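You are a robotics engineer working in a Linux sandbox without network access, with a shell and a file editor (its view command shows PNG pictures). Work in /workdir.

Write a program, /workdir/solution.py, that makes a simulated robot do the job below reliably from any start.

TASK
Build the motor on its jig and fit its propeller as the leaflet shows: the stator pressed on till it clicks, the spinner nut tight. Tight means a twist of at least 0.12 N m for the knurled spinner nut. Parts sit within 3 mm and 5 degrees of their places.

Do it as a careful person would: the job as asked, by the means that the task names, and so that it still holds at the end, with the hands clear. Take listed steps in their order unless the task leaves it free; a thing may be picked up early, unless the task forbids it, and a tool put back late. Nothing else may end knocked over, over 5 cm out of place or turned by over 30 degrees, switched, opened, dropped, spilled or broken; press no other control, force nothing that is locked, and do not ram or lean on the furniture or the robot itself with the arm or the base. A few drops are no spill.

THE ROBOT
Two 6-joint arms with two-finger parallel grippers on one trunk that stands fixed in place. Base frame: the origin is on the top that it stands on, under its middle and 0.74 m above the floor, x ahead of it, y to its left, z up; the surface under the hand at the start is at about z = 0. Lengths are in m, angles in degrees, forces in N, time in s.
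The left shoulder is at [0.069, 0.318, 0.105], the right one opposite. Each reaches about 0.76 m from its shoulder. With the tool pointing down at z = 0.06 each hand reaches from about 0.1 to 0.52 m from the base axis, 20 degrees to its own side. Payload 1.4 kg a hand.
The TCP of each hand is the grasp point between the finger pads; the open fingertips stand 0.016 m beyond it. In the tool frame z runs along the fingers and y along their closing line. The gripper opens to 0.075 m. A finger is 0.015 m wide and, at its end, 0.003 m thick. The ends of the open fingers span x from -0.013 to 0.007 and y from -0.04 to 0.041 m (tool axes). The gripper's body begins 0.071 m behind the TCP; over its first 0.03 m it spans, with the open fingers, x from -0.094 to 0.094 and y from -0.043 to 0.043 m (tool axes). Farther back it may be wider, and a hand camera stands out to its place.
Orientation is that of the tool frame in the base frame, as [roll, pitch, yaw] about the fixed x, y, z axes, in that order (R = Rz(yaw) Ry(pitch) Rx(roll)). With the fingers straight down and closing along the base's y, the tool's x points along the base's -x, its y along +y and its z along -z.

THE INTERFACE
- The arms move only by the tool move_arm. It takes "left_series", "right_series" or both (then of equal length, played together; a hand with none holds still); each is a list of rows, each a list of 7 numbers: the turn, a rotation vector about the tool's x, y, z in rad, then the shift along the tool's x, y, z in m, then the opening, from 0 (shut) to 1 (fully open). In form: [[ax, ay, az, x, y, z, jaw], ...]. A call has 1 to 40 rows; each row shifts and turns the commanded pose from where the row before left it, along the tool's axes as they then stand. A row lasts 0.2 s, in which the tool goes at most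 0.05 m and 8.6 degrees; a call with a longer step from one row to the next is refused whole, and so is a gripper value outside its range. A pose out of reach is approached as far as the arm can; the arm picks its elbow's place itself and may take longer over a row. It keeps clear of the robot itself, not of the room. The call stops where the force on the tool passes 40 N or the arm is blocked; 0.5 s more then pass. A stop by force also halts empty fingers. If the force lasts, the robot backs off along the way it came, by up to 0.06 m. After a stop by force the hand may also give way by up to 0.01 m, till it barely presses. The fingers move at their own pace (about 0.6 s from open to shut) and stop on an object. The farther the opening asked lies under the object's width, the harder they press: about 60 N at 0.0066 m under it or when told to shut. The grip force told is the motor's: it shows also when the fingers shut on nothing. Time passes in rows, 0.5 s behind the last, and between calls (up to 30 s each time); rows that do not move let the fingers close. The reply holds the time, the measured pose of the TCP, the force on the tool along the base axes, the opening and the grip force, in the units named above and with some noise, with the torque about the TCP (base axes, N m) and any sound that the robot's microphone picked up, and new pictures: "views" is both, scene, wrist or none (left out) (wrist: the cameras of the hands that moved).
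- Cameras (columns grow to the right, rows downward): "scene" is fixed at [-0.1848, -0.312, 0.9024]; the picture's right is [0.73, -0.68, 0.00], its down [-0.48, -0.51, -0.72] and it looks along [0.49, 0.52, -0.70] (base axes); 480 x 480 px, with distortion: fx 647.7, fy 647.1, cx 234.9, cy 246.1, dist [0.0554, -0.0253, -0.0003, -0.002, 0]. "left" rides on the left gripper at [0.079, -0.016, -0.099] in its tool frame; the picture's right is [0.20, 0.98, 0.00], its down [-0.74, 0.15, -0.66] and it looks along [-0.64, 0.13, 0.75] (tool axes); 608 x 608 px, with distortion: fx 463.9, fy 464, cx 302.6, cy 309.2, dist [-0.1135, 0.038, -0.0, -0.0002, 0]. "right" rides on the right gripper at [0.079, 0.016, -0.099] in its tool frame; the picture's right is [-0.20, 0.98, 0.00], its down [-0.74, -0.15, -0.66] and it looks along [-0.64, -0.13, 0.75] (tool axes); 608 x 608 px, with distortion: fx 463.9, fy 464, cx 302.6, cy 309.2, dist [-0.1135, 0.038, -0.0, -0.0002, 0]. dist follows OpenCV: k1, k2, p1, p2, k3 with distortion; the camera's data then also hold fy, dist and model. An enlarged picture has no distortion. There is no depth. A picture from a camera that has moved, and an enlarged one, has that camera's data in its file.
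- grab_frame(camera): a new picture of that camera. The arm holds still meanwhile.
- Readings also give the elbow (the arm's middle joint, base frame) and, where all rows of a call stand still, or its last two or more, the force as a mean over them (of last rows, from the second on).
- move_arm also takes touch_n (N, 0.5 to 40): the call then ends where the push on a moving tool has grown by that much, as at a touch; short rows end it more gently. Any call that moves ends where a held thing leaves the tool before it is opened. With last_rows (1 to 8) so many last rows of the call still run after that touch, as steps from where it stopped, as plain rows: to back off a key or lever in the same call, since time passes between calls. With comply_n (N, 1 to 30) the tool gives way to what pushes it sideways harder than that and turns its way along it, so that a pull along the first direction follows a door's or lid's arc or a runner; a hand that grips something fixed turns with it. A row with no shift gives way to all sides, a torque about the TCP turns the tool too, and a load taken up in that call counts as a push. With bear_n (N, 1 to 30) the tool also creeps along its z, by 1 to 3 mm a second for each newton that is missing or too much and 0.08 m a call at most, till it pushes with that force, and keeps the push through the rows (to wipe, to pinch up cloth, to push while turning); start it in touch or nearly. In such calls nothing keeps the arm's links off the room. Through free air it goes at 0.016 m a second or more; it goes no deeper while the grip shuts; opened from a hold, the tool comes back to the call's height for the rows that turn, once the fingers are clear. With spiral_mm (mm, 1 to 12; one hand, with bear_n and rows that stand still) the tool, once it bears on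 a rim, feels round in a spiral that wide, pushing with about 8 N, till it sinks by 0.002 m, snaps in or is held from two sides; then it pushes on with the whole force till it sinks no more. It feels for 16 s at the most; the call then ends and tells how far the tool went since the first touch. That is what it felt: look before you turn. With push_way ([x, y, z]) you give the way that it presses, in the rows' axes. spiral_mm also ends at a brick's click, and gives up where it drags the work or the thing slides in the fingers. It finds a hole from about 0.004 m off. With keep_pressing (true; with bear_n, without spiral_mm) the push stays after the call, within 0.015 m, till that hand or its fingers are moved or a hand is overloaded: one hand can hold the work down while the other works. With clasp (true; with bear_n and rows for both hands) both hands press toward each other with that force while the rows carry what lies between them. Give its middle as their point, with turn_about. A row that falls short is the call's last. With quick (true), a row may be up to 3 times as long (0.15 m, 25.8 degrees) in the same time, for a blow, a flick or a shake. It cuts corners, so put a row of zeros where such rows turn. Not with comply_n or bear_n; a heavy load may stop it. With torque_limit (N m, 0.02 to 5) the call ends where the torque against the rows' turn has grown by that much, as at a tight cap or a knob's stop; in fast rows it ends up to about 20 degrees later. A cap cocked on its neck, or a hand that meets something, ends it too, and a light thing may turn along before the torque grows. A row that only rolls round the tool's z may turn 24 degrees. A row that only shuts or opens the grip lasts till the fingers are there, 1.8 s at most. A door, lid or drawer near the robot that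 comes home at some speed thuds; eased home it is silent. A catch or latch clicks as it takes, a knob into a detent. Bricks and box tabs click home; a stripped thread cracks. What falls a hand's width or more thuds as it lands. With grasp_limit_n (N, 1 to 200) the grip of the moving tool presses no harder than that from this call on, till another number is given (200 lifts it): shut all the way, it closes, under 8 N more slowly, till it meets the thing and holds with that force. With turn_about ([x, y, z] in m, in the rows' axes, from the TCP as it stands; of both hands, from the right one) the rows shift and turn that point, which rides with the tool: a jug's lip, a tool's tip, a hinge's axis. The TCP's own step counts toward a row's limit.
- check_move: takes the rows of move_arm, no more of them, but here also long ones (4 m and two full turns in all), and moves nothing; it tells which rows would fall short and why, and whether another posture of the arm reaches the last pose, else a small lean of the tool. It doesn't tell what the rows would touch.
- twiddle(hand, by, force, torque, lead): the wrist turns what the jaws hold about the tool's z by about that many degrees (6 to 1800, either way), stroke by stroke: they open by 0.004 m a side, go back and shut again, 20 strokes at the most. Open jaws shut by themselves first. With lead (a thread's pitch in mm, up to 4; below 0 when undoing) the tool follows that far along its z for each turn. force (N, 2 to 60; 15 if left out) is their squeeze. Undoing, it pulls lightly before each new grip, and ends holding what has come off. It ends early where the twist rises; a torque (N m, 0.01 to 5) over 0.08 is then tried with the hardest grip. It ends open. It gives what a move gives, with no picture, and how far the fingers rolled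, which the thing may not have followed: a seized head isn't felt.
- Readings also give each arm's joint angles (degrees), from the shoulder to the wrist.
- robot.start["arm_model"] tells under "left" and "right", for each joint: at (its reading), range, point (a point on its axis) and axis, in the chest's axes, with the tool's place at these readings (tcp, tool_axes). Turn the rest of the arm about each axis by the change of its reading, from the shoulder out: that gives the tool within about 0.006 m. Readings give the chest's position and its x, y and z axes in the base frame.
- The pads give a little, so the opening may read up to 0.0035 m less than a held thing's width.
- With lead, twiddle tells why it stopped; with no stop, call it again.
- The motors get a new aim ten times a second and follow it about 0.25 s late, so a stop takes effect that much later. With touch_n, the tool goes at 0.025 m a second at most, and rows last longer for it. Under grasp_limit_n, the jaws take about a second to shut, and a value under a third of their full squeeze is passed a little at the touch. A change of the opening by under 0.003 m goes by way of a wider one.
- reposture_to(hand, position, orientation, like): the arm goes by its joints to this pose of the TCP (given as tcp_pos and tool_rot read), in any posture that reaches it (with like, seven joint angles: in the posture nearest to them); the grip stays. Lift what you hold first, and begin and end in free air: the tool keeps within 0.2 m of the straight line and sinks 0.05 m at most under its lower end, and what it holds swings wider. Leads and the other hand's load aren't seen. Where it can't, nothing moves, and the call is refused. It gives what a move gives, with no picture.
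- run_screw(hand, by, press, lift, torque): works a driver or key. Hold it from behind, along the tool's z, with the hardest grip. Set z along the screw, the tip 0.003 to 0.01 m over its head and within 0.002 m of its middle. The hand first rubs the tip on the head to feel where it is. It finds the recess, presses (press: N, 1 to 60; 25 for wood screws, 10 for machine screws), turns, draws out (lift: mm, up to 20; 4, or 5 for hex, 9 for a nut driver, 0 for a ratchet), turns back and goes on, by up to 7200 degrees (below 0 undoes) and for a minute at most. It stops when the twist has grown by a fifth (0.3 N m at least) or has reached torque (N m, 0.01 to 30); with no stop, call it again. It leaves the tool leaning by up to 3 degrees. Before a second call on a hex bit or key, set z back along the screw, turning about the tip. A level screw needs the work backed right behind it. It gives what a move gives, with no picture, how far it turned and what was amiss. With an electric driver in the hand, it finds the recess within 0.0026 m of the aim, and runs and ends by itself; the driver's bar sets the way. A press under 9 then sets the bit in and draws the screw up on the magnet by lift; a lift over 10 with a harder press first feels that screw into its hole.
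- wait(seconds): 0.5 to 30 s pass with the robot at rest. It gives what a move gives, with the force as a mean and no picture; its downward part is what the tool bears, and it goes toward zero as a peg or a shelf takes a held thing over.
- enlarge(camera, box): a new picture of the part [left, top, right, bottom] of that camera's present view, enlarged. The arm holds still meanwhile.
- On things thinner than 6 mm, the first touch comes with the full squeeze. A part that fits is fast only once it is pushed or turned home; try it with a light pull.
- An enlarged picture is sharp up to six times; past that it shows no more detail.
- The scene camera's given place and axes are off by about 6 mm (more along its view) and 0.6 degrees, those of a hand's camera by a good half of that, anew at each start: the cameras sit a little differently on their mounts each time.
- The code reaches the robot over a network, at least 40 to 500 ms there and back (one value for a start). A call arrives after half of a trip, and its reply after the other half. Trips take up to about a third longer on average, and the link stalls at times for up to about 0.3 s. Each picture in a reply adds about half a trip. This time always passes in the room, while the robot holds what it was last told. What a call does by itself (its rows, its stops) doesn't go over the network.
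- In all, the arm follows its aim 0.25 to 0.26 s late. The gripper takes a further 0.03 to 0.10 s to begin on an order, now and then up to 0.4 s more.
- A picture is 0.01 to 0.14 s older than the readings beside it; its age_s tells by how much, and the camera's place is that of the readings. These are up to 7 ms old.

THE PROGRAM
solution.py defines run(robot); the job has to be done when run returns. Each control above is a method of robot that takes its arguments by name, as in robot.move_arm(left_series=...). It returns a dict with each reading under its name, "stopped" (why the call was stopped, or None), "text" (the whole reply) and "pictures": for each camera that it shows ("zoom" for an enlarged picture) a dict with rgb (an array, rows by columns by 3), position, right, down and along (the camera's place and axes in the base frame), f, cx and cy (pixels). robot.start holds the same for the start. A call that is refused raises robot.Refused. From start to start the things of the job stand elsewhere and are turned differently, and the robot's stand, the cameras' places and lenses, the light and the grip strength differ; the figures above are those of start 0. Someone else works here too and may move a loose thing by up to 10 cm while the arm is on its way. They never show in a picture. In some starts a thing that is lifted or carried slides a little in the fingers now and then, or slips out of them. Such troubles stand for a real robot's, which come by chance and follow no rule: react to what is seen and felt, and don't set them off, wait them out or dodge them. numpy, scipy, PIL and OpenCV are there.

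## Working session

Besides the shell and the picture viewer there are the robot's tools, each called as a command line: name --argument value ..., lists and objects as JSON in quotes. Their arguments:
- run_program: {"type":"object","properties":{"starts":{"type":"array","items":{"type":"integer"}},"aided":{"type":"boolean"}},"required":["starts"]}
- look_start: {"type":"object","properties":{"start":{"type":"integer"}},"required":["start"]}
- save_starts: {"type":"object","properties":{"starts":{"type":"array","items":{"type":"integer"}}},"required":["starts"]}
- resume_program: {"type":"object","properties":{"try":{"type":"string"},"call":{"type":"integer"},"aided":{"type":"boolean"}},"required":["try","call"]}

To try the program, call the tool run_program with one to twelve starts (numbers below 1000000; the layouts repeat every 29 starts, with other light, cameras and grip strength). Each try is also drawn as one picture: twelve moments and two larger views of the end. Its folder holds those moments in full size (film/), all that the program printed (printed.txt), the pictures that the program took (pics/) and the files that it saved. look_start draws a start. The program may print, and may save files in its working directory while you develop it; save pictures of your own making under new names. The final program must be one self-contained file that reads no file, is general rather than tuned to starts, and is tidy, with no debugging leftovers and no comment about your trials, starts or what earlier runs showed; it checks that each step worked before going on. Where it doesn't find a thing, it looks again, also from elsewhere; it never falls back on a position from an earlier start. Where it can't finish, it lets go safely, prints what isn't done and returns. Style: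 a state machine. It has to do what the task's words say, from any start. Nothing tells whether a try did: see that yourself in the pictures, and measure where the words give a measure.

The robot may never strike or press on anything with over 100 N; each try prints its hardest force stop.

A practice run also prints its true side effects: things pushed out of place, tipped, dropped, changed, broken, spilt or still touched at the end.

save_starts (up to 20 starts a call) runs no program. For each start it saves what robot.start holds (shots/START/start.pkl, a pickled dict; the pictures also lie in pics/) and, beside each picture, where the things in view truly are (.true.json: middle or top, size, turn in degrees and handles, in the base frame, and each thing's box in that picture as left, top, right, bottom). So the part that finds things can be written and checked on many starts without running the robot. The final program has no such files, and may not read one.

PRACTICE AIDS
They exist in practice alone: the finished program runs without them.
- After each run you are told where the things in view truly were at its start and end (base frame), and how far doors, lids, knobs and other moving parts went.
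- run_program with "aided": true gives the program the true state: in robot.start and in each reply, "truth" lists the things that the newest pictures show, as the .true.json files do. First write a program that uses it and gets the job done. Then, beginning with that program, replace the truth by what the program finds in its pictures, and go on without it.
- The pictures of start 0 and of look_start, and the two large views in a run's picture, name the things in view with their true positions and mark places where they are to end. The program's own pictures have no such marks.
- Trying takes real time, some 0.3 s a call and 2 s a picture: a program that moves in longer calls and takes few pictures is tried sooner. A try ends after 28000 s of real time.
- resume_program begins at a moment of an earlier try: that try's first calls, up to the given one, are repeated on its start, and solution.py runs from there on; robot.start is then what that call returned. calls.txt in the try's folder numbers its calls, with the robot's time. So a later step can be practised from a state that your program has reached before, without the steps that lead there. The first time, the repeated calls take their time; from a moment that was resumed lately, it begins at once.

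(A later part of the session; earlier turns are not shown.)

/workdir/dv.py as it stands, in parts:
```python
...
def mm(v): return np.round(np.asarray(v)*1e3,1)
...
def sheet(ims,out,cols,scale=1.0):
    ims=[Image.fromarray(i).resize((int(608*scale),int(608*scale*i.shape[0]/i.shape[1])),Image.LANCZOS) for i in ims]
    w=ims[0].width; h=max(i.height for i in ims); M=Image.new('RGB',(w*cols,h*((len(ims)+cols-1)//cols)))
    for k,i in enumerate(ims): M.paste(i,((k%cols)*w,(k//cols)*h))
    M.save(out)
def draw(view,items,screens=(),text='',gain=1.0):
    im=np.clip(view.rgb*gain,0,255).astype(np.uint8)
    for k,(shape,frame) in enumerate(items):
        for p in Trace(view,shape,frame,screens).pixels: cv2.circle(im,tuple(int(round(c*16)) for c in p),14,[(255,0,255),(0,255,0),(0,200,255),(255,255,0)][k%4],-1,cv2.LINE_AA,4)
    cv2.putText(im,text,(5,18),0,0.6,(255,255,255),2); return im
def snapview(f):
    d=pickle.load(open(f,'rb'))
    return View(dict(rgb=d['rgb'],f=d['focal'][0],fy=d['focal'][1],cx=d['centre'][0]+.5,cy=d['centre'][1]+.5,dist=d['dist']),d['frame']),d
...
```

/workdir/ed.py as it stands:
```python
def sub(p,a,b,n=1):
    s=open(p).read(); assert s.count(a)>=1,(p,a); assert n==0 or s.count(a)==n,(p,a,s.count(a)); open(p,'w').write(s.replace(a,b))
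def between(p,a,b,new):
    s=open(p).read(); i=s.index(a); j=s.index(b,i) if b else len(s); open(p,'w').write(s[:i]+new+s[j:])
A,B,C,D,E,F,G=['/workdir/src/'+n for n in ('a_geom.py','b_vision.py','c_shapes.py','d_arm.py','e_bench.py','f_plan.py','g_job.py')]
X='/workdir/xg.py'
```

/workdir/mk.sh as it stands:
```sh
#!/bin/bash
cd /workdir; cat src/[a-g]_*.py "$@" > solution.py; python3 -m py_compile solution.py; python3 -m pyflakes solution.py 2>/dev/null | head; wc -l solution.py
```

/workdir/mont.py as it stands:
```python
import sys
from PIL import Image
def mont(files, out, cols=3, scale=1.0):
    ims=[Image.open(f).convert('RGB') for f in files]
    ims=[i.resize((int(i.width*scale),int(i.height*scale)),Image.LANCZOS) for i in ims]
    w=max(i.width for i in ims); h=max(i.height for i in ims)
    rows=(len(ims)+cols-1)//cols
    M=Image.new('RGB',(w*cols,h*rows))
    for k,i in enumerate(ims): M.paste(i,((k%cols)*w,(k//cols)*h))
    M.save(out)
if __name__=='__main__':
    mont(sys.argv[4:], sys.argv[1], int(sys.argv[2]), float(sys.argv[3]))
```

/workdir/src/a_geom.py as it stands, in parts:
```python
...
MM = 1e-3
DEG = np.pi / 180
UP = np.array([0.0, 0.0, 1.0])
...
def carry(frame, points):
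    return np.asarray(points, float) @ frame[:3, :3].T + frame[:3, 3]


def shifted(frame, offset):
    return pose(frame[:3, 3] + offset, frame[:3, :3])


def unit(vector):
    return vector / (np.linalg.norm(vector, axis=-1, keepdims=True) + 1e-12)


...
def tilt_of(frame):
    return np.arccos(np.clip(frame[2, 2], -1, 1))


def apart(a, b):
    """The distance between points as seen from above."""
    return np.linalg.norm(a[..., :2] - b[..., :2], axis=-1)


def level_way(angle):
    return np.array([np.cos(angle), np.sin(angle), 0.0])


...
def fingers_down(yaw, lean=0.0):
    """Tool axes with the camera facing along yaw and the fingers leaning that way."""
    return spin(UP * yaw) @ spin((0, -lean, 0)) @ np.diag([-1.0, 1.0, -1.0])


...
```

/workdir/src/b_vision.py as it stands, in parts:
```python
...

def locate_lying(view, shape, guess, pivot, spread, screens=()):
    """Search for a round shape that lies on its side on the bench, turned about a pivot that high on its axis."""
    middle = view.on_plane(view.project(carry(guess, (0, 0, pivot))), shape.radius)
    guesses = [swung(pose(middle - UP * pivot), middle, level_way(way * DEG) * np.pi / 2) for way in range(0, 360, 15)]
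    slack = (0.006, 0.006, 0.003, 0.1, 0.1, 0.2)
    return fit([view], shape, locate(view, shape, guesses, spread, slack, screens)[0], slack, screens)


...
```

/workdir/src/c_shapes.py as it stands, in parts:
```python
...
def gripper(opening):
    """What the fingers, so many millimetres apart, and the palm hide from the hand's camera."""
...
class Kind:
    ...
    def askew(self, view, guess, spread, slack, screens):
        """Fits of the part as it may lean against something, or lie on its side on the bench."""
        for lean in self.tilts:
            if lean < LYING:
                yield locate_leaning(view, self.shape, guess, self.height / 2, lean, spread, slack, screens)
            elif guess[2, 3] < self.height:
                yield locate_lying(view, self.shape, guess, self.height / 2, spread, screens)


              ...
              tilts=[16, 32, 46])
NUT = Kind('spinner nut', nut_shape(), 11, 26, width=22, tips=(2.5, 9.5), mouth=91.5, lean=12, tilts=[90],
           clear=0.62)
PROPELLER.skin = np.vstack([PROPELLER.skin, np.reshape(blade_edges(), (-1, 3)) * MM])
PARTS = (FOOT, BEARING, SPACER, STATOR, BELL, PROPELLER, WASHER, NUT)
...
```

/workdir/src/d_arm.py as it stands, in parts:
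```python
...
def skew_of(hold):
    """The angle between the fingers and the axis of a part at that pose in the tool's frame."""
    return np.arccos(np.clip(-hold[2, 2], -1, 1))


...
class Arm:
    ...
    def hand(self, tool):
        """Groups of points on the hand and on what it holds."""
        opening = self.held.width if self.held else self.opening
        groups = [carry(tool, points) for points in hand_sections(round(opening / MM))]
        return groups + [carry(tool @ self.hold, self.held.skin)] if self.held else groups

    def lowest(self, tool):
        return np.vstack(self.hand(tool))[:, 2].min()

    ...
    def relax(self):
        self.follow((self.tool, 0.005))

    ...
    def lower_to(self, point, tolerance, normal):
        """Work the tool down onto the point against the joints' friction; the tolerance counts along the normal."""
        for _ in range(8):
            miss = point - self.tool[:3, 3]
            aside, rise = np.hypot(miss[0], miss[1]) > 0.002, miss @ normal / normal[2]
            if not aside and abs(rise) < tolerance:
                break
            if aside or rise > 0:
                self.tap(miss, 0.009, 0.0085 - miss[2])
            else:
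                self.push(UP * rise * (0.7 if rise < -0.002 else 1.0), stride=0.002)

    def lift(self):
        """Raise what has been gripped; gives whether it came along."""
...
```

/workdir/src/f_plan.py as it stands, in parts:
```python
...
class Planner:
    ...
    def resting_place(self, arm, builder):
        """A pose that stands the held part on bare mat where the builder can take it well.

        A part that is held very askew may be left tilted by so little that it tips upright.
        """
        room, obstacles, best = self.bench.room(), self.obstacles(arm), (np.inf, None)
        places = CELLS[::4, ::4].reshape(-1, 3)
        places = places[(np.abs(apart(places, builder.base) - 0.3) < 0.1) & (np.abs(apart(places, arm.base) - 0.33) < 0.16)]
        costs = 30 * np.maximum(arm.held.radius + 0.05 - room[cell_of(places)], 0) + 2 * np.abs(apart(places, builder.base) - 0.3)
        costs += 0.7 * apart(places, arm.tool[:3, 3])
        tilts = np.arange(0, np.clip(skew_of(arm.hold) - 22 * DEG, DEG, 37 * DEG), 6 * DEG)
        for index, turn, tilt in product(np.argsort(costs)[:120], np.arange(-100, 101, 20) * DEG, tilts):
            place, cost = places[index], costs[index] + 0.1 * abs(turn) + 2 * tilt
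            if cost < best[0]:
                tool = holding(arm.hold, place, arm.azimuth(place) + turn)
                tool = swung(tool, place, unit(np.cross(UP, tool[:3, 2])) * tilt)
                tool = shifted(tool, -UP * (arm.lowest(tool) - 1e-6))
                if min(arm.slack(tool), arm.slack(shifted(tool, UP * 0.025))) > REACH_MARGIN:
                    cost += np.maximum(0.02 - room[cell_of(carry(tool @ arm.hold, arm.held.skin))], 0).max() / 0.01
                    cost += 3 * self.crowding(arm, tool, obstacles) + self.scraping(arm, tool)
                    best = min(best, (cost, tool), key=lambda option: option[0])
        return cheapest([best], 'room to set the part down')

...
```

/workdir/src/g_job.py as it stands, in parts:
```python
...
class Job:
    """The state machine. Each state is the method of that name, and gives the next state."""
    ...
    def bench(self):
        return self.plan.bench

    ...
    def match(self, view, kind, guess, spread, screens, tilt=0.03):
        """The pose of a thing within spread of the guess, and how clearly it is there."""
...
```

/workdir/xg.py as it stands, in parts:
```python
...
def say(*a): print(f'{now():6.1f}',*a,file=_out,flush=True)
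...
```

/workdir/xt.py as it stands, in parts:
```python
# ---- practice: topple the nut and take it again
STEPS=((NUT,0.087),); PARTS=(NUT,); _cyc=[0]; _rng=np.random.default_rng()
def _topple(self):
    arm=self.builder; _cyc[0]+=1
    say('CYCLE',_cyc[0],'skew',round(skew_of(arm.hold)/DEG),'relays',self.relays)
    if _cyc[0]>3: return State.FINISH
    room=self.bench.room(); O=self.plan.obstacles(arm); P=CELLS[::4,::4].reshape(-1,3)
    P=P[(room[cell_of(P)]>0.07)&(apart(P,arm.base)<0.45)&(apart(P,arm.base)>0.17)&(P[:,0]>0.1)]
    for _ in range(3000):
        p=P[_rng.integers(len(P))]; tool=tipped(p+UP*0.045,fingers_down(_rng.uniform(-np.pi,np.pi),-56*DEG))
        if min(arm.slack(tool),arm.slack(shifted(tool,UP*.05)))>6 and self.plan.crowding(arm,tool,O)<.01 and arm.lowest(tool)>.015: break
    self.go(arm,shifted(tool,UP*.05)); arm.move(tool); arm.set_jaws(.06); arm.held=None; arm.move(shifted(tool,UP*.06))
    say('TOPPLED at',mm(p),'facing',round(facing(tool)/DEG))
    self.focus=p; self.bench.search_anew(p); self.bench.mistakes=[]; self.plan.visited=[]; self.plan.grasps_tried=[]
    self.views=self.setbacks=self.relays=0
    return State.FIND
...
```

View /tmp/m.png

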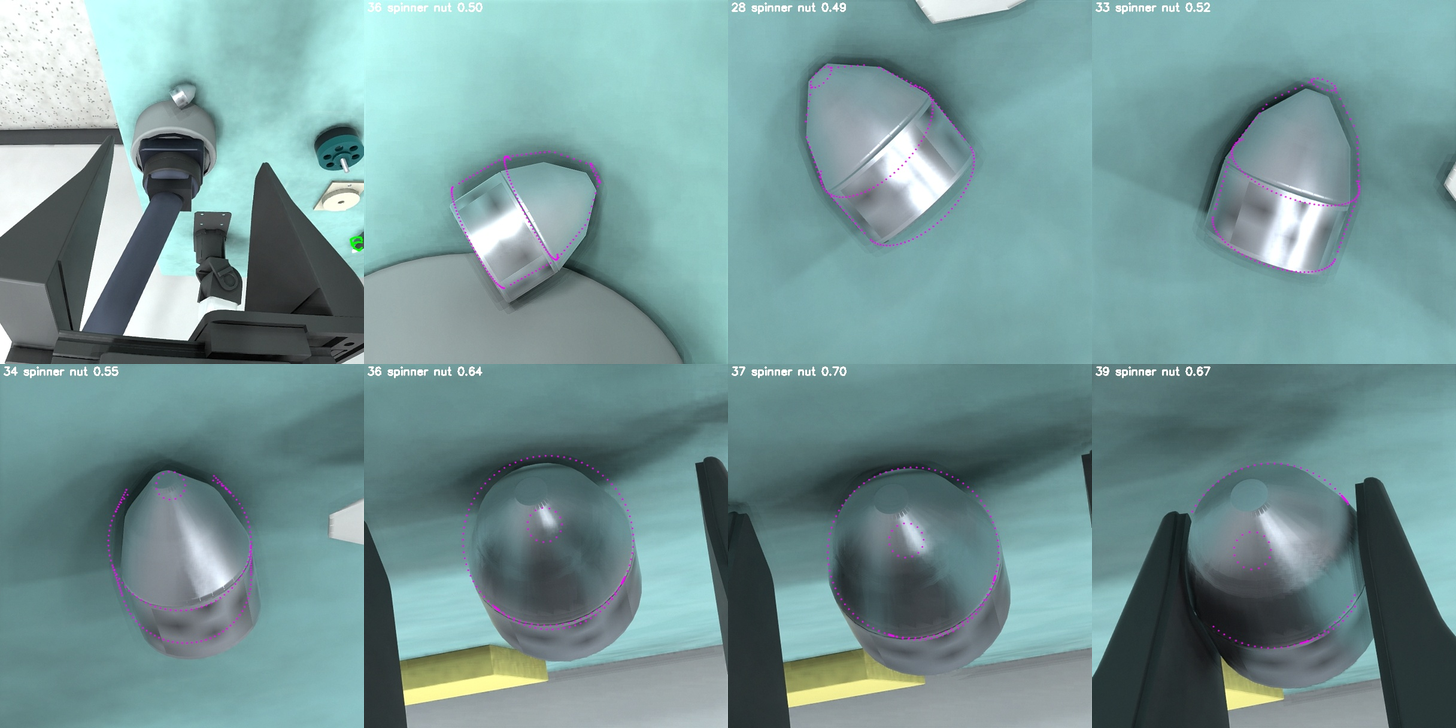

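```bash
cd /workdir && cat > e21.py <<'E'
exec(open('ed.py').read())
sub(B,'''def locate_lying(view, shape, guess, pivot, spread, screens=()):
    """Search for a round shape that lies on its side on the bench, turned about a pivot that high on its axis."""''','''def locate_lying(view, shape, guess, pivot, lean, spread, screens=()):
    """Search for a round shape that has fallen over by that much and lies on the bench."""''')
sub(B,"level_way(way * DEG) * np.pi / 2) for way in range(0, 360, 15)]","level_way(way * DEG) * lean) for way in range(0, 360, 15)]")
sub(C,"yield locate_lying(view, self.shape, guess, self.height / 2, spread, screens)","yield locate_lying(view, self.shape, guess, self.height / 2, lean, spread, screens)")
sub(C,"tilts=[90],\n           clear=0.62)","tilts=[90, 112],\n           clear=0.62)")
E
python3 e21.py; cat > t58.py <<'E'
exec(open('dv.py').read()); exec(open('src/g_job.py').read())
ims=[]
for f in ['038_start56/s036','038_start50/s028','038_start50/s029','038_start50/s033','038_start50/s034','038_start50/s036','038_start50/s037','038_start50/s057']:
    v,d=snapview(f'runs/{f}.pkl'); sc=[(gripper(round(w/MM)),t) for t,w in d['tools']]
    fr,s=Job.match(None,v,NUT,d['guess'],.025 if f.endswith('029') else .01,sc)
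    print(f,mm(carry(fr,(0,0,.013))),round(tilt_of(fr)/DEG),round(s,2)); ims.append(draw(v,[(NUT.shape,fr)],sc,f'{s:.2f}',1.2))
sheet(ims,'/tmp/m.png',4,0.6)
E
python3 t58.py
```

```text
038_start56/s036 [ 8.1 57.7 15.3] 112 0.82
038_start50/s028 [ 415.  -463.2   10.5] 109 0.66
038_start50/s029 [ 410.  -461.3   13.6] 89 0.45
038_start50/s033 [ 417.6 -463.9    5.8] 110 0.71
038_start50/s034 [ 415.4 -464.4    9.2] 95 0.52
038_start50/s036 [ 417.2 -461.8   12.1] 86 0.61
038_start50/s037 [ 421.  -462.9    6.9] 85 0.66
038_start50/s057 [ 262.1 -475.1   11.2] 87 0.74
```

View /tmp/m.png

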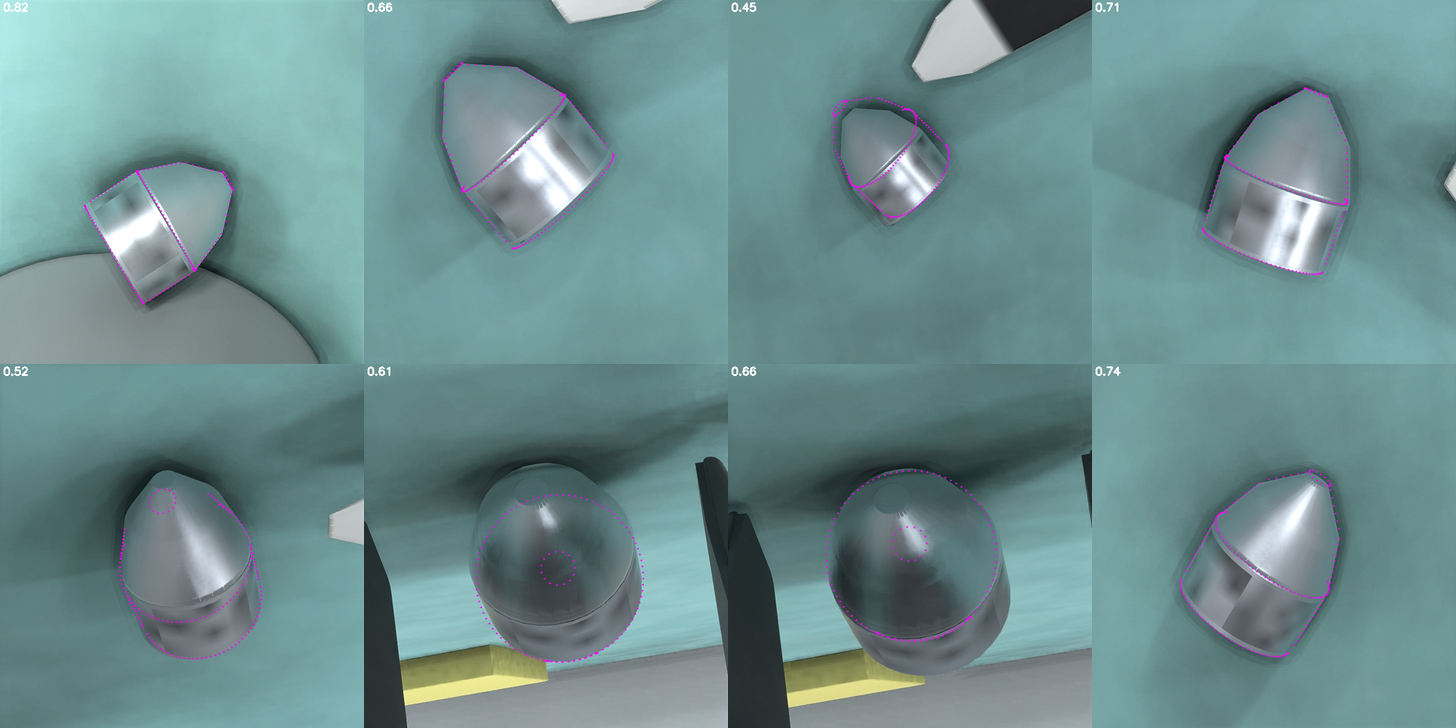

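```bash
cd /workdir && cat > e22.py <<'E'
exec(open('ed.py').read())
sub(C,"            elif guess[2, 3] < self.height:","            elif guess[2, 3] < self.height and unit(view.eye - guess[:3, 3])[2] > 0.7:")
T='/workdir/xt.py'
sub(T," PARTS=(NUT,);","")
sub(T,"UP*0.045,fingers_down(_rng.uniform(-np.pi,np.pi),-56*DEG)","UP*0.07,fingers_down(_rng.uniform(-np.pi,np.pi),-48*DEG)")
sub(T,"(apart(P,arm.base)>0.17)&(P[:,0]>0.1)","(apart(P,arm.base)>0.22)&(P[:,0]>0.2)")
sub(T,"say('CYCLE'","say('TRUE',[(t['centre'],t.get('yaw')) for t in self.link.state.get('truth',[]) if 'nut' in t['name']]); say('CYCLE'")
E
python3 e22.py; ./mk.sh xg.py xt.py
```

```text
2587 solution.py
```

run_program --starts '[56,50,3,14,15]'

```text
start 56: the program ran to its end; ended at 646 s after 477 calls; force stops 1, the hardest at 40 N; side effects: none; picture: runs/039_start56/film.png
truly, at the start (base frame, m): motor foot middle [0.171, 0.229, 0.014], turned 55.0 degrees; ball bearing middle [0.369, 0.347, 0.008], turned -95.0 degrees; ball bearing middle [0.368, 0.259, 0.017], turned -90.0 degrees; brass spacer middle [0.37, 0.295, 0.014], turned -88.0 degrees; rotor bell middle [0.205, -0.008, 0.027], turned -57.0 degrees; black propeller middle [0.388, -0.22, 0.019], turned -90.0 degrees; red washer middle [0.368, 0.207, 0.017], turned -90.0 degrees; copper wound stator middle [0.358, -0.044, 0.007], turned 64.0 degrees; knurled spinner nut middle [0.443, -0.249, 0.013], turned 5.0 degrees; ear defenders middle [0.618, 0.53, 0.041], turned -70.0 degrees; sticky notes middle [0.658, -0.42, 0.005], turned -78.0 degrees; leaflet middle [0.581, 0.017, 0.133], turned -75.0 degrees
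truly, at the end (base frame, m): motor foot middle [0.171, 0.229, 0.014], turned 55.0 degrees; ball bearing middle [0.364, 0.347, 0.008], turned -102.0 degrees; ball bearing middle [0.368, 0.259, 0.017], turned -90.0 degrees; brass spacer middle [0.37, 0.295, 0.014], turned -88.0 degrees; rotor bell middle [0.172, 0.06, 0.027], turned -57.0 degrees; black propeller middle [0.388, -0.22, 0.019], turned -90.0 degrees; red washer middle [0.368, 0.207, 0.017], turned -90.0 degrees; copper wound stator middle [0.358, -0.044, 0.007], turned 64.0 degrees; knurled spinner nut middle [0.263, 0.515, 0.013], turned -75.0 degrees; ear defenders middle [0.618, 0.53, 0.041], turned -70.0 degrees
GRASP: the spinner nut does not come free
GRASP: the spinner nut does not come free
RECOVER: the left arm was stopped: stopped in row 1 (left hand): the force on the tool passed its limit at 40 N (the readings are from after the stop); the commanded pose is now the measured one
GRASP: the spinner nut does not come free
GRASP: the spinner nut does not come free
Not done: fit the spinner nut, tighten the nut, set the propeller square

start 50: the program ran to its end; ended at 484 s after 295 calls; force stops 0; side effects: none; picture: runs/039_start50/film.png
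truly, at the start (base frame, m): motor foot middle [0.153, 0.096, 0.014], turned -56.0 degrees; ball bearing middle [0.365, 0.246, 0.008], turned -93.0 degrees; ball bearing middle [0.368, 0.159, 0.017], turned -90.0 degrees; brass spacer middle [0.368, 0.211, 0.018], turned -90.0 degrees; rotor bell middle [0.412, -0.052, 0.027], turned -51.0 degrees; black propeller middle [0.388, -0.32, 0.019], turned -90.0 degrees; red washer middle [0.368, 0.107, 0.017], turned -90.0 degrees; copper wound stator middle [0.174, -0.123, 0.007], turned 14.0 degrees; knurled spinner nut middle [0.126, -0.223, 0.013], turned 143.0 degrees; ear defenders middle [0.618, 0.43, 0.041], turned -70.0 degrees; leaflet middle [0.621, -0.009, 0.133], turned -89.0 degrees
truly, at the end (base frame, m): motor foot middle [0.153, 0.096, 0.014], turned -56.0 degrees; ball bearing middle [0.365, 0.246, 0.008], turned -93.0 degrees; ball bearing middle [0.368, 0.159, 0.017], turned -90.0 degrees; brass spacer middle [0.368, 0.211, 0.018], turned -90.0 degrees; rotor bell middle [0.412, -0.052, 0.027], turned -51.0 degrees; black propeller middle [0.388, -0.32, 0.019], turned -89.0 degrees; red washer middle [0.368, 0.107, 0.017], turned -90.0 degrees; copper wound stator middle [0.174, -0.123, 0.007], turned 14.0 degrees; knurled spinner nut middle [0.122, -0.571, 0.013], turned -145.0 degrees; ear defenders middle [0.618, 0.43, 0.041], turned -70.0 degrees
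FINISH: the right arm was stopped: stopped in row 1 (right hand): the held thing left the tool; the commanded pose is now the measured one
Not done: fit the spinner nut, tighten the nut, set the propeller square

start 3: the program ran to its end; ended at 515 s after 276 calls; force stops 0; side effects: none; picture: runs/039_start3/film.png
truly, at the start (base frame, m): motor foot middle [0.125, 0.578, 0.014], turned -70.0 degrees; ball bearing middle [0.32, 0.546, 0.008], turned -90.0 degrees; ball bearing middle [0.318, 0.459, 0.017], turned -90.0 degrees; brass spacer middle [0.318, 0.511, 0.018], turned -90.0 degrees; rotor bell middle [0.398, 0.17, 0.027], turned 110.0 degrees; black propeller middle [0.338, -0.02, 0.019], turned -90.0 degrees; red washer middle [0.318, 0.407, 0.017], turned -90.0 degrees; copper wound stator middle [0.405, 0.556, 0.007], turned -52.0 degrees; knurled spinner nut middle [0.393, 0.233, 0.013], turned -98.0 degrees; sticky notes middle [0.608, -0.22, 0.005], turned -78.0 degrees; ear defenders middle [0.568, 0.73, 0.041], turned -70.0 degrees
truly, at the end (base frame, m): motor foot middle [0.125, 0.578, 0.014], turned -70.0 degrees; ball bearing middle [0.32, 0.546, 0.008], turned -90.0 degrees; ball bearing middle [0.318, 0.459, 0.017], turned -90.0 degrees; brass spacer middle [0.318, 0.511, 0.018], turned -90.0 degrees; rotor bell middle [0.398, 0.17, 0.027], turned 110.0 degrees; black propeller middle [0.338, -0.02, 0.019], turned -90.0 degrees; red washer middle [0.318, 0.407, 0.017], turned -90.0 degrees; copper wound stator middle [0.405, 0.556, 0.007], turned -52.0 degrees; knurled spinner nut middle [0.232, 0.503, 0.013], turned 118.0 degrees; leaflet middle [0.555, 0.193, 0.133], turned -87.0 degrees; sticky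 notes middle [0.608, -0.22, 0.005], turned -78.0 degrees
Not done: fit the spinner nut, tighten the nut, set the propeller square

start 14: the program ran to its end; ended at 390 s after 249 calls; force stops 0; side effects: none; picture: runs/039_start14/film.png
truly, at the start (base frame, m): motor foot middle [0.247, 0.181, 0.014], turned 178.0 degrees; ball bearing middle [0.37, 0.25, 0.012], turned -89.0 degrees; ball bearing middle [0.368, 0.159, 0.017], turned -90.0 degrees; brass spacer middle [0.368, 0.211, 0.018], turned -90.0 degrees; rotor bell middle [0.188, -0.051, 0.027], turned -176.0 degrees; black propeller middle [0.388, -0.32, 0.019], turned -90.0 degrees; red washer middle [0.368, 0.107, 0.017], turned -90.0 degrees; copper wound stator middle [0.42, -0.133, 0.007], turned -81.0 degrees; knurled spinner nut middle [0.339, -0.201, 0.013], turned 162.0 degrees; ear defenders middle [0.618, 0.43, 0.041], turned -70.0 degrees; leaflet middle [0.564, -0.116, 0.133], turned -90.0 degrees; sticky notes middle [0.658, -0.52, 0.005], turned -78.0 degrees
truly, at the end (base frame, m): motor foot middle [0.247, 0.181, 0.014], turned 178.0 degrees; rotor bell middle [0.188, -0.051, 0.027], turned -176.0 degrees; black propeller middle [0.388, -0.32, 0.019], turned -90.0 degrees; copper wound stator middle [0.42, -0.133, 0.007], turned -81.0 degrees; knurled spinner nut middle [0.127, -0.57, 0.013], turned -49.0 degrees; leaflet middle [0.564, -0.116, 0.133], turned -90.0 degrees
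Not done: fit the spinner nut, tighten the nut, set the propeller square

start 15: the program ran to its end; ended at 354 s after 228 calls; force stops 0; side effects: none; picture: runs/039_start15/film.png
truly, at the start (base frame, m): motor foot middle [0.162, 0.478, 0.014], turned -179.0 degrees; ball bearing middle [0.318, 0.513, 0.017], turned -90.0 degrees; ball bearing middle [0.318, 0.409, 0.017], turned -90.0 degrees; brass spacer middle [0.318, 0.461, 0.018], turned -90.0 degrees; rotor bell middle [0.105, -0.03, 0.027], turned -161.0 degrees; black propeller middle [0.338, -0.07, 0.019], turned -90.0 degrees; red washer middle [0.318, 0.357, 0.017], turned -90.0 degrees; copper wound stator middle [0.14, 0.379, 0.007], turned -123.0 degrees; knurled spinner nut middle [0.401, 0.112, 0.013], turned -29.0 degrees; sticky notes middle [0.608, -0.27, 0.005], turned -78.0 degrees; ear defenders middle [0.568, 0.68, 0.041], turned -70.0 degrees; leaflet middle [0.555, 0.105, 0.133], turned -88.0 degrees
truly, at the end (base frame, m): motor foot middle [0.162, 0.478, 0.014], turned -179.0 degrees; ball bearing middle [0.318, 0.513, 0.017], turned -90.0 degrees; ball bearing middle [0.318, 0.409, 0.017], turned -90.0 degrees; brass spacer middle [0.318, 0.461, 0.018], turned -90.0 degrees; rotor bell middle [0.105, -0.03, 0.027], turned -161.0 degrees; black propeller middle [0.338, -0.07, 0.019], turned -90.0 degrees; red washer middle [0.318, 0.357, 0.017], turned -90.0 degrees; copper wound stator middle [0.14, 0.379, 0.007], turned -123.0 degrees; knurled spinner nut middle [0.053, 0.6, 0.013], turned -153.0 degrees; leaflet middle [0.555, 0.105, 0.133], turned -88.0 degrees; sticky notes middle [0.608, -0.27, 0.005], turned -78.0 degrees; ear defenders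 middle [0.568, 0.68, 0.041], turned -70.0 degrees
Not done: fit the spinner nut, tighten the nut, set the propeller square
```

```bash
cd /workdir; for s in 56 50 3 14 15; do echo "--- $s"; grep -E "CYCLE|TOPPLED|TROUBLE|grasp by.*skew [3-9][0-9]|rest.*tilt [1-9]" runs/039_start$s/out.txt | cut -c1-130 | uniq -f1; done
```

```text
--- 56
 175.8 CYCLE 1 skew 1 relays 1
 189.8 TOPPLED at [460. 360.   0.] facing -245
 201.3    grasp by left direct False roll 84 lean 31 skew 90 slope 0 strip 
 209.2    grasp by left direct False roll 82 lean 31 skew 81 slope 0 strip 
 250.1 !! TROUBLE GRASP the spinner nut does not come free 
 254.0    grasp by left direct False roll 82 lean 31 skew 81 slope 0 strip 
 257.5    grasp by left direct False roll 52 lean 43 skew 72 slope 0 strip 
 292.9 !! TROUBLE GRASP the spinner nut does not come free 
 295.3 !! TROUBLE RECOVER the left arm was stopped: stopped in row 1 (left hand): the force on the tool passed its limit at 40 N (
 298.8    grasp by left direct False roll -128 lean -25 skew 90 slope 0 strip 
 303.4    grasp by left direct False roll -128 lean -23 skew 66 slope 0 strip 
 348.3 !! TROUBLE GRASP the spinner nut does not come free 
 352.2    grasp by left direct False roll -128 lean -23 skew 66 slope 0 strip 
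 362.0    grasp by left direct False roll 52 lean 24 skew 63 slope 15 strip 
 397.6 !! TROUBLE GRASP the spinner nut does not come free 
 401.5    grasp by left direct False roll 52 lean 24 skew 63 slope 15 strip 
 409.5    grasp by left direct False roll 53 lean 40 skew 48 slope 0 strip 
 427.8    rest [321.  459.4  23.1] tilt 18 lean -31 low [  6.2  18.5  35.3 110.7  61.7   0. ]
 436.9    rest [320.9 459.5  23. ] tilt 18 lean -30 low [  5.9  18.4  35.6 110.8  62.2   0. ]
 466.9 CYCLE 2 skew 2 relays 1
 478.8 TOPPLED at [440. 440.   0.] facing -106
 487.9    grasp by left direct False roll -36 lean -15 skew 75 slope 0 strip 
 504.6    rest [318.7 479.2  21.3] tilt 30 lean 44 low [ 5.6 24.7 68.7 17.9 94.4  0. ]
 514.5    rest [299.5 479.6  22.4] tilt 36 lean 39 low [  6.1  27.   74.   31.4 100.1   0. ]
 544.9 CYCLE 3 skew 2 relays 1
 554.9 TOPPLED at [480. 320.   0.] facing -248
 562.6    grasp by left direct False roll -82 lean 44 skew 45 slope 0 strip 
 570.5    grasp by left direct False roll -84 lean 43 skew 45 slope 0 strip 
 588.0    rest [320.2 459.9  22.2] tilt 12 lean -32 low [  5.3  17.1  32.6 108.9  58.9   0. ]
 596.5    rest [320.2 459.9  22.2] tilt 12 lean -32 low [  5.4  17.2  32.8 109.   59.    0. ]
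 623.5 CYCLE 4 skew 3 relays 1
--- 50
 104.8    grasp by left direct False roll 110 lean -30 skew 30 slope 0 strip 
 120.2    grasp by right direct False roll -60 lean -33 skew 34 slope 0 strip 
 186.9 CYCLE 1 skew 3 relays 1
 202.5 TOPPLED at [ 240. -560.    0.] facing -185
 206.3    grasp by right direct False roll -60 lean -22 skew 90 slope 0 strip 
 213.3    grasp by right direct False roll -47 lean -18 skew 69 slope 0 strip 
 230.6    rest [ 260.4 -520.6   22.1] tilt 30 lean 40 low [ 5.9 26.6 73.2 29.4 99.2  0. ]
 241.4    rest [ 259.5 -519.4   22.3] tilt 30 lean 40 low [ 6.1 26.5 72.7 27.6 98.7  0. ]
 275.2 CYCLE 2 skew 5 relays 1
 287.6 TOPPLED at [ 380. -500.    0.] facing -263
 291.4    grasp by right direct False roll -57 lean -26 skew 84 slope 7 strip 
 298.4    grasp by right direct False roll -55 lean -21 skew 90 slope 7 strip 
 316.8    rest [ 320.8 -471.1   89.8] tilt 6 lean 84 low [ 82.   83.4  94.6   0.  111.5  76.9]
 328.3    rest [ 320.7 -471.2   89.8] tilt 6 lean 84 low [ 81.9  83.4  94.6   0.  111.5  76.8]
 374.1 CYCLE 3 skew 4 relays 1
 385.6 TOPPLED at [ 260. -400.    0.] facing 86
 400.5    grasp by right direct False roll -79 lean -35 skew 57 slope 0 strip 
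 407.0    grasp by right direct False roll -75 lean -34 skew 54 slope 0 strip 
 422.9    rest [ 296.1 -477.    19.9] tilt 12 lean 41 low [ 3.7 23.8 69.4 23.3 95.6  0. ]
 431.8    rest [ 296.  -476.9   19.9] tilt 12 lean 41 low [ 3.8 23.8 69.4 23.1 95.6  0. ]
 462.8 CYCLE 4 skew 4 relays 1
 473.9 !! TROUBLE FINISH the right arm was stopped: stopped in row 1 (right hand): the held thing left the tool; the commanded pos
--- 3
 171.6 CYCLE 1 skew 1 relays 0
 183.2 TOPPLED at [ 240. -100.    0.] facing 57
 197.1    grasp by left direct False roll 10 lean 44 skew 57 slope 0 strip 
 204.6    grasp by left direct False roll 6 lean 43 skew 42 slope 0 strip 
 223.3    rest [122.3  19.3  21.9] tilt 12 lean -34 low [  5.2  13.3  27.5 106.3  53.9   0. ]
 231.5    rest [122.3  19.3  22.3] tilt 12 lean -34 low [  5.6  13.6  27.9 106.7  54.2   0. ]
 267.9 CYCLE 2 skew 2 relays 1
 282.9 TOPPLED at [240. 620.   0.] facing -50
 320.3    grasp by left direct False roll -14 lean 42 skew 45 slope 0 strip 
 340.7    rest [238.4 581.5  21.8] tilt 12 lean -35 low [  5.2  12.2  26.4 105.7  52.6   0. ]
 350.6    rest [238.4 581.5  21.8] tilt 12 lean -35 low [  5.2  12.3  26.6 105.7  52.7   0. ]
 387.6 CYCLE 3 skew 2 relays 1
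 400.5 TOPPLED at [200. 680.   0.] facing -43
 405.0    grasp by left direct False roll -42 lean 8 skew 81 slope 0 strip 
 413.7    grasp by left direct False roll 13 lean -10 skew 78 slope 0 strip 
 439.5    rest [238.9 558.1  21.7] tilt 36 lean 43 low [ 5.7 25.3 70.  21.5 96.1  0. ]
 449.7    rest [239.3 558.8  21.5] tilt 36 lean 43 low [ 5.4 25.  69.7 21.3 95.9  0. ]
 489.9 CYCLE 4 skew 2 relays 1
--- 14
 134.8 CYCLE 1 skew 2 relays 0
 146.0 TOPPLED at [ 300. -360.    0.] facing -122
 170.7 CYCLE 2 skew 2 relays 0
 180.5 TOPPLED at [ 240. -560.    0.] facing 53
 192.7    grasp by right direct False roll -25 lean 41 skew 54 slope 0 strip 
 200.0    grasp by right direct False roll -25 lean 43 skew 45 slope 0 strip 
 215.1    rest [ 243.2 -539.7   21.6] tilt 12 lean -34 low [  4.8  13.2  27.5 106.2  54.    0. ]
 223.7    rest [ 243.2 -539.6   21.7] tilt 12 lean -34 low [  4.9  13.4  27.7 106.3  54.2   0. ]
 253.4 CYCLE 3 skew 3 relays 1
 264.9 TOPPLED at [ 220. -640.    0.] facing -189
 278.5    grasp by left direct False roll 110 lean -36 skew 35 slope 0 strip 
 291.9    grasp by right direct False roll 45 lean 41 skew 51 slope -8 strip 
 306.8    grasp by right direct False roll 46 lean 41 skew 45 slope -8 strip 
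 326.7    rest [ 182.1 -580.2   21.2] tilt 12 lean -34 low [  4.4  13.5  27.8 106.1  54.2   0. ]
 334.8    rest [ 182.1 -580.3   21.1] tilt 12 lean -34 low [  4.3  13.5  27.9 106.1  54.2   0. ]
 366.7 CYCLE 4 skew 1 relays 1
--- 15
 116.7 CYCLE 1 skew 2 relays 0
 129.9 TOPPLED at [420. 380.   0.] facing -226
 154.9 CYCLE 2 skew 1 relays 0
 168.3 TOPPLED at [ 200. -100.    0.] facing 51
 247.0 CYCLE 3 skew 2 relays 1
 259.7 TOPPLED at [280. 620.   0.] facing -49
 274.4    grasp by left direct False roll 10 lean -10 skew 78 slope 0 strip 
 290.5    rest [120.  600.4  21.5] tilt 36 lean 43 low [ 5.6 25.1 69.9 21.  95.7  0. ]
 301.3    rest [120.  600.4  21.5] tilt 36 lean 43 low [ 5.6 25.1 69.9 21.1 95.8  0. ]
 332.1 CYCLE 4 skew 0 relays 1
```

```bash
cd /workdir && awk '$1>200 && $1<410' runs/039_start56/out.txt | grep -v -e route -e about | cut -c1-170 | head -70
```

```text
 201.3 == FIND spinner nut
 201.3 == INSPECT spinner nut
 201.3    grasp by left direct False roll 84 lean 31 skew 90 slope 0 strip 
 209.2    #32 spinner nut [396.8 336.8  15. ] tilt [ -1.7 -53. ] yaw -0.7 sup 0.81 moved [-1.8 -0.4  3.7]
 209.2    grasp by left direct False roll 82 lean 31 skew 81 slope 0 strip 
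 209.2 == GRASP spinner nut
 217.9    #33 spinner nut [398.1 335.2  13.2] tilt [ -2.  -53.6] yaw -1.0 sup 0.85 moved [ 1.3 -1.6 -1.8]
 220.1    #34 spinner nut [398.2 334.5  13.4] tilt [ -1.8 -53.6] yaw -0.8 sup 0.84 moved [ 0.1 -0.8  0.2]
 228.9    #35 spinner nut [398.5 333.7  12.5] tilt [ -2.3 -54. ] yaw -1.3 sup 0.86 moved [ 0.3 -0.8 -0.9]
 235.9    reply left  F [-0.4 -1.6 16.7] T [-0.12, 0.53, 0.11] roll 94.4
 236.8    reply left  F [-1.3 -1.3 17.7] T [-0.09, 0.45, 0.06] roll 94.4
 237.6    reply left  F [-0.1 -1.7 17.1] T [-0.13, 0.51, 0.07] roll 94.4
 238.4    reply left  F [-0.5 -2.8 20.2] T [-0.13, 0.62, 0.12] roll 94.4
 238.4    #36 spinner nut [398.7 334.8  11.4] tilt [ -2. -54.] yaw -1.0 sup 0.86 moved [ 0.2  1.1 -1. ]
 239.8    reply left  F [-0.3 -1.6 20.5] T [-0.1, 0.59, 0.13] roll 94.3
 240.6    reply left  F [ 0.  -3.4 21. ] T [-0.13, 0.66, 0.09] roll 94.2
 241.4    reply left  F [-1.  -4.3 22.3] T [-0.14, 0.69, 0.14] roll 94.2
 242.2    reply left  F [-0.6 -4.  23.7] T [-0.11, 0.68, 0.13] roll 94.1
 243.1    reply left  F [-0.6 -3.8 23.6] T [-0.13, 0.73, 0.14] roll 93.9
 243.9    reply left  F [-2.3 -3.8 24.3] T [-0.1, 0.68, 0.12] roll 93.9
 244.7    reply left  F [-3.3 -3.6 24.9] T [-0.13, 0.69, 0.13] roll 93.9
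 245.5    reply left  F [-2.9 -2.7 25.8] T [-0.11, 0.77, 0.15] roll 93.9
 245.5    #37 spinner nut [398.5 334.6  10.7] tilt [ -2. -54.] yaw -1.0 sup 0.84 moved [-0.2 -0.2 -0.7]
 246.7    reply left  F [-2.1 -4.5 26.5] T [-0.13, 0.72, 0.13] roll 93.9
 247.7    reply left  F [-6.3 -4.  26. ] T [-0.03, 0.36, 0.12] roll 93.2
 247.7    closed [-10.6  -8.7  14.3] w 22.1 50.8
 249.1    reply left  F [-5.  -2.9 15.3] T [0.03, 0.27, 0.03] roll 93.2
 250.1 !! TROUBLE GRASP the spinner nut does not come free 
 250.1 == RECOVER spinner nut
 251.8    reply left  F [-3.2 -5.3 26.1] T [-0.04, 0.47, 0.09] roll 93.4
 252.8    reply left  F [-2.4 -4.8 25.9] T [-0.04, 0.59, 0.13] roll 93.4
 254.0 == FIND spinner nut
 254.0 == INSPECT spinner nut
 254.0    grasp by left direct False roll 82 lean 31 skew 81 slope 0 strip 
 257.5    #39 spinner nut [404.5 328.   16.2] tilt [-28.3 -43.5] yaw -46.6 sup 0.68 moved [ 5.1  7.6 16.3]
 257.5    grasp by left direct False roll 52 lean 43 skew 72 slope 0 strip 
 257.5 == GRASP spinner nut
 263.6    #40 spinner nut [407.4 327.6  14.7] tilt [-28.7 -44.7] yaw -44.7 sup 0.76 moved [ 2.9 -0.4 -1.6]
 265.8    #41 spinner nut [407.1 327.5  14.2] tilt [-29.6 -45.3] yaw -43.7 sup 0.86 moved [-0.3 -0.1 -0.5]
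 277.4    #42 spinner nut [406.9 326.6  13.2] tilt [-29.1 -45.5] yaw -43.4 sup 0.78 moved [-0.2 -0.9 -0.9]
 279.8    reply left  F [-5.7 -5.  15.9] T [0.15, 0.45, 0.22] roll 61.4
 280.6    reply left  F [-5.8 -4.6 16.6] T [0.13, 0.42, 0.23] roll 61.4
 281.4    reply left  F [-5.7 -6.5 18.4] T [0.16, 0.48, 0.24] roll 61.3
 282.2    reply left  F [-7.3 -6.  19.8] T [0.2, 0.5, 0.3] roll 61.2
 283.0    reply left  F [-8.5 -8.9 21.1] T [0.34, 0.51, 0.41] roll 61.1
 283.9    reply left  F [-9.  -7.8 22. ] T [0.28, 0.54, 0.24] roll 61.1
 284.7    reply left  F [-8.  -7.8 22.7] T [0.27, 0.57, 0.32] roll 61.0
 284.7    #43 spinner nut [406.8 326.   12.1] tilt [-29.1 -45.7] yaw -43.1 sup 0.66 moved [-0.1 -0.6 -1.2]
 285.8    reply left  F [-9.5 -8.3 23.4] T [0.28, 0.59, 0.33] roll 61.0
 286.6    reply left  F [-9.4 -9.8 25.4] T [0.26, 0.63, 0.38] roll 60.8
 287.4    reply left  F [ -9.8 -10.   25.8] T [0.26, 0.64, 0.4] roll 60.7
 288.3    reply left  F [-10.2 -11.1  26.1] T [0.31, 0.68, 0.46] roll 60.7
 288.3    #44 spinner nut [406.6 326.2  10.4] tilt [-29.2 -45.6] yaw -43.2 sup 0.64 moved [-0.2  0.2 -1.6]
 289.4    reply left  F [-10.5  -8.8  25.6] T [0.26, 0.65, 0.37] roll 60.7
 290.4    reply left  F [-10.7  -5.5  23.3] T [0.07, 0.19, -0.02] roll 60.0
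 290.4    closed [-6.1 -9.4 12. ] w 20.1 51.3
 292.9 !! TROUBLE GRASP the spinner nut does not come free 
 292.9 == RECOVER spinner nut
 294.5    reply left  F [-7.9 -4.  19.1] T [0.05, 0.23, 0.06] roll 61.2
 295.3    reply left stops so far: 1, the hardest at 40 N | stopped in row 1 (left hand): the force on the tool passed its limit at 40 N (the readings are from after the 
 295.3 !! TROUBLE RECOVER the left arm was stopped: stopped in row 1 (left hand): the force on the tool passed its limit at 40 N (the readings are from after the stop); t
 295.3 == RECOVER spinner nut
 296.5    reply left stops so far: 1, the hardest at 40 N F [ 0.3 -0.7 -1.9] T [0.02, -0.03, 0.03] roll 60.7
 297.5    reply left stops so far: 1, the hardest at 40 N F [ 0.7  0.4 -1.7] T [0.01, -0.06, 0.01] roll 60.8
 298.8    reply left stops so far: 1, the hardest at 40 N F [ 0.6  0.  -1. ] T [0.01, -0.04, 0.02] roll 60.9
 298.8 == FIND spinner nut
 298.8 == INSPECT spinner nut
 298.8    grasp by left direct False roll -128 lean -25 skew 90 slope 0 strip 
 302.6    reply left stops so far: 1, the hardest at 40 N F [ 2.7 -1.8  1.4] T [0.05, 0.07, 0.01] roll 1.1
 303.4    reply left stops so far: 1, the hardest at 40 N F [ 0.8 -1.   1.3] T [0.02, 0.03, -0.04] roll 1.1
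```

```bash
cd /workdir && python3 mont.py /tmp/m.png 4 0.6 runs/039_start56/s0{31,32,34,36,38,41,43,45}.jpg
```

```text
(no output)
```

View /tmp/m.png

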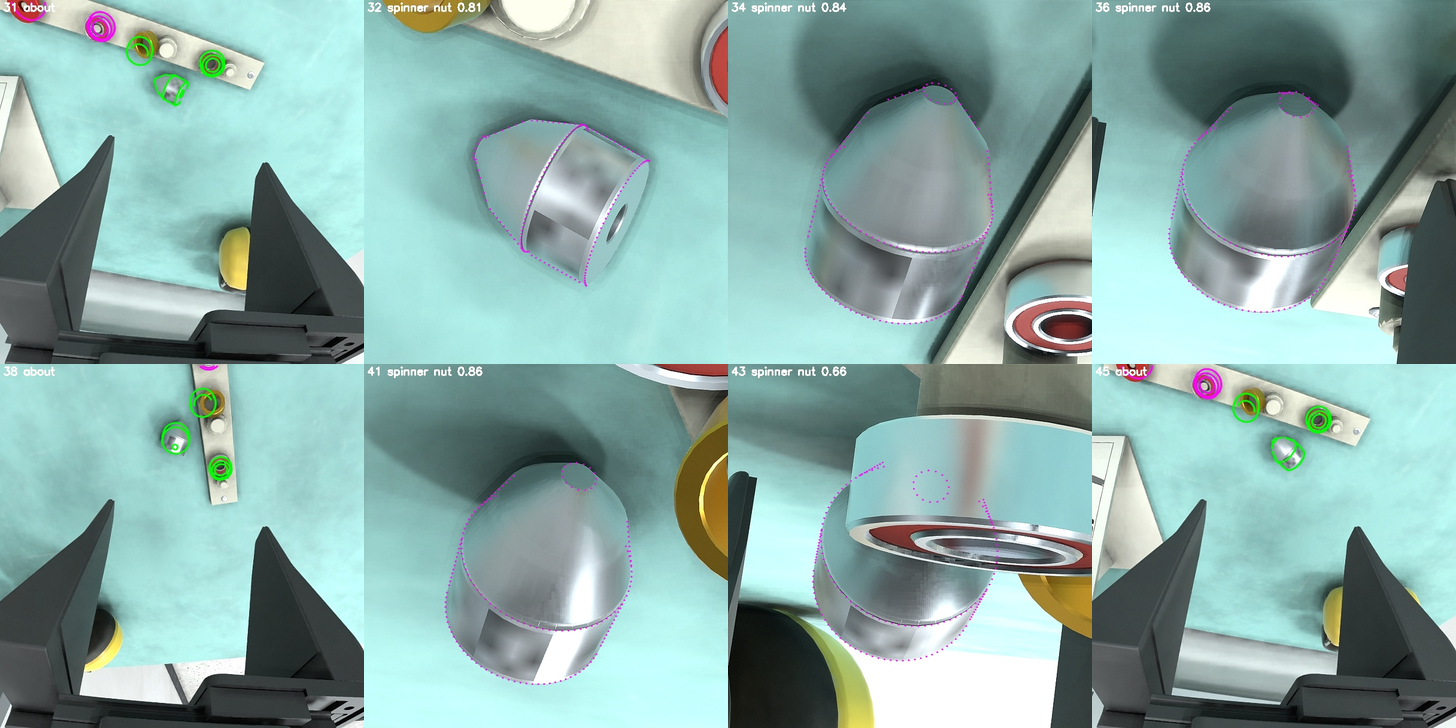

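```bash
cd /workdir && cat > e23.py <<'E'
exec(open('ed.py').read())
sub(D,'''        """Work the tool down onto the point against the joints' friction; the tolerance counts along the normal."""''',
'''        """Work the tool down onto the point against the joints' friction, or as far as it goes without pressing.

        The tolerance counts along the normal.
        """''')
sub(D,'''            if not aside and abs(rise) < tolerance:
                break
''','''            if not aside and abs(rise) < tolerance:
                return
            if np.linalg.norm(self.tool[:3, 3] - self.aim[:3, 3]) > 0.012:
                break
''')
sub(D,'''else 1.0), stride=0.002)
''','''else 1.0), stride=0.002)
        self.relax()
''')
sub(F,"tilts = np.arange(0, np.clip(skew_of(arm.hold) - 22 * DEG, DEG, 37 * DEG), 6 * DEG)","tilts = np.arange(0, max(skew_of(arm.hold) - 22 * DEG, DEG), 6 * DEG)")
sub(F,"0.1 * abs(turn) + 2 * tilt\n","0.1 * abs(turn) + 2 * tilt + 3 * (tilt > 40 * DEG)\n")
sub(F,"                tool = shifted(tool, -UP * (arm.lowest(tool) - 1e-6))\n","""                tips, *_, part = arm.hand(tool)
                tool = shifted(tool, -UP * np.vstack([tips, part])[:, 2].min())
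""")
E
python3 e23.py; ./mk.sh xg.py; python3 t49.py 037 2>&1 | tail -12
```

```text
2575 solution.py
GRASP spinner nut                             50 [0.65 0.81 0.84 0.88]
GRASP stator                                  35 [0.01 0.01 0.83 0.89]
INSPECT bearing                               21 [0.87 0.89 0.91 0.94]
INSPECT brass spacer                          10 [0.9  0.9  0.92 0.94]
INSPECT motor foot                            9 [0.87 0.87 0.88 0.93]
INSPECT propeller                             14 [0.05 0.07 0.34 0.88]
INSPECT red washer                            10 [0.95 0.95 0.96 0.96]
INSPECT rotor bell                            8 [0.78 0.78 0.79 0.84]
INSPECT spinner nut                           39 [0.   0.   0.12 0.41]
INSPECT stator                                11 [0.   0.01 0.03 0.88]
SCREW spinner nut                             64 [0.77 0.79 0.86 0.89]
TIGHTEN spinner nut                           43 [0.82 0.85 0.87 0.91]
```

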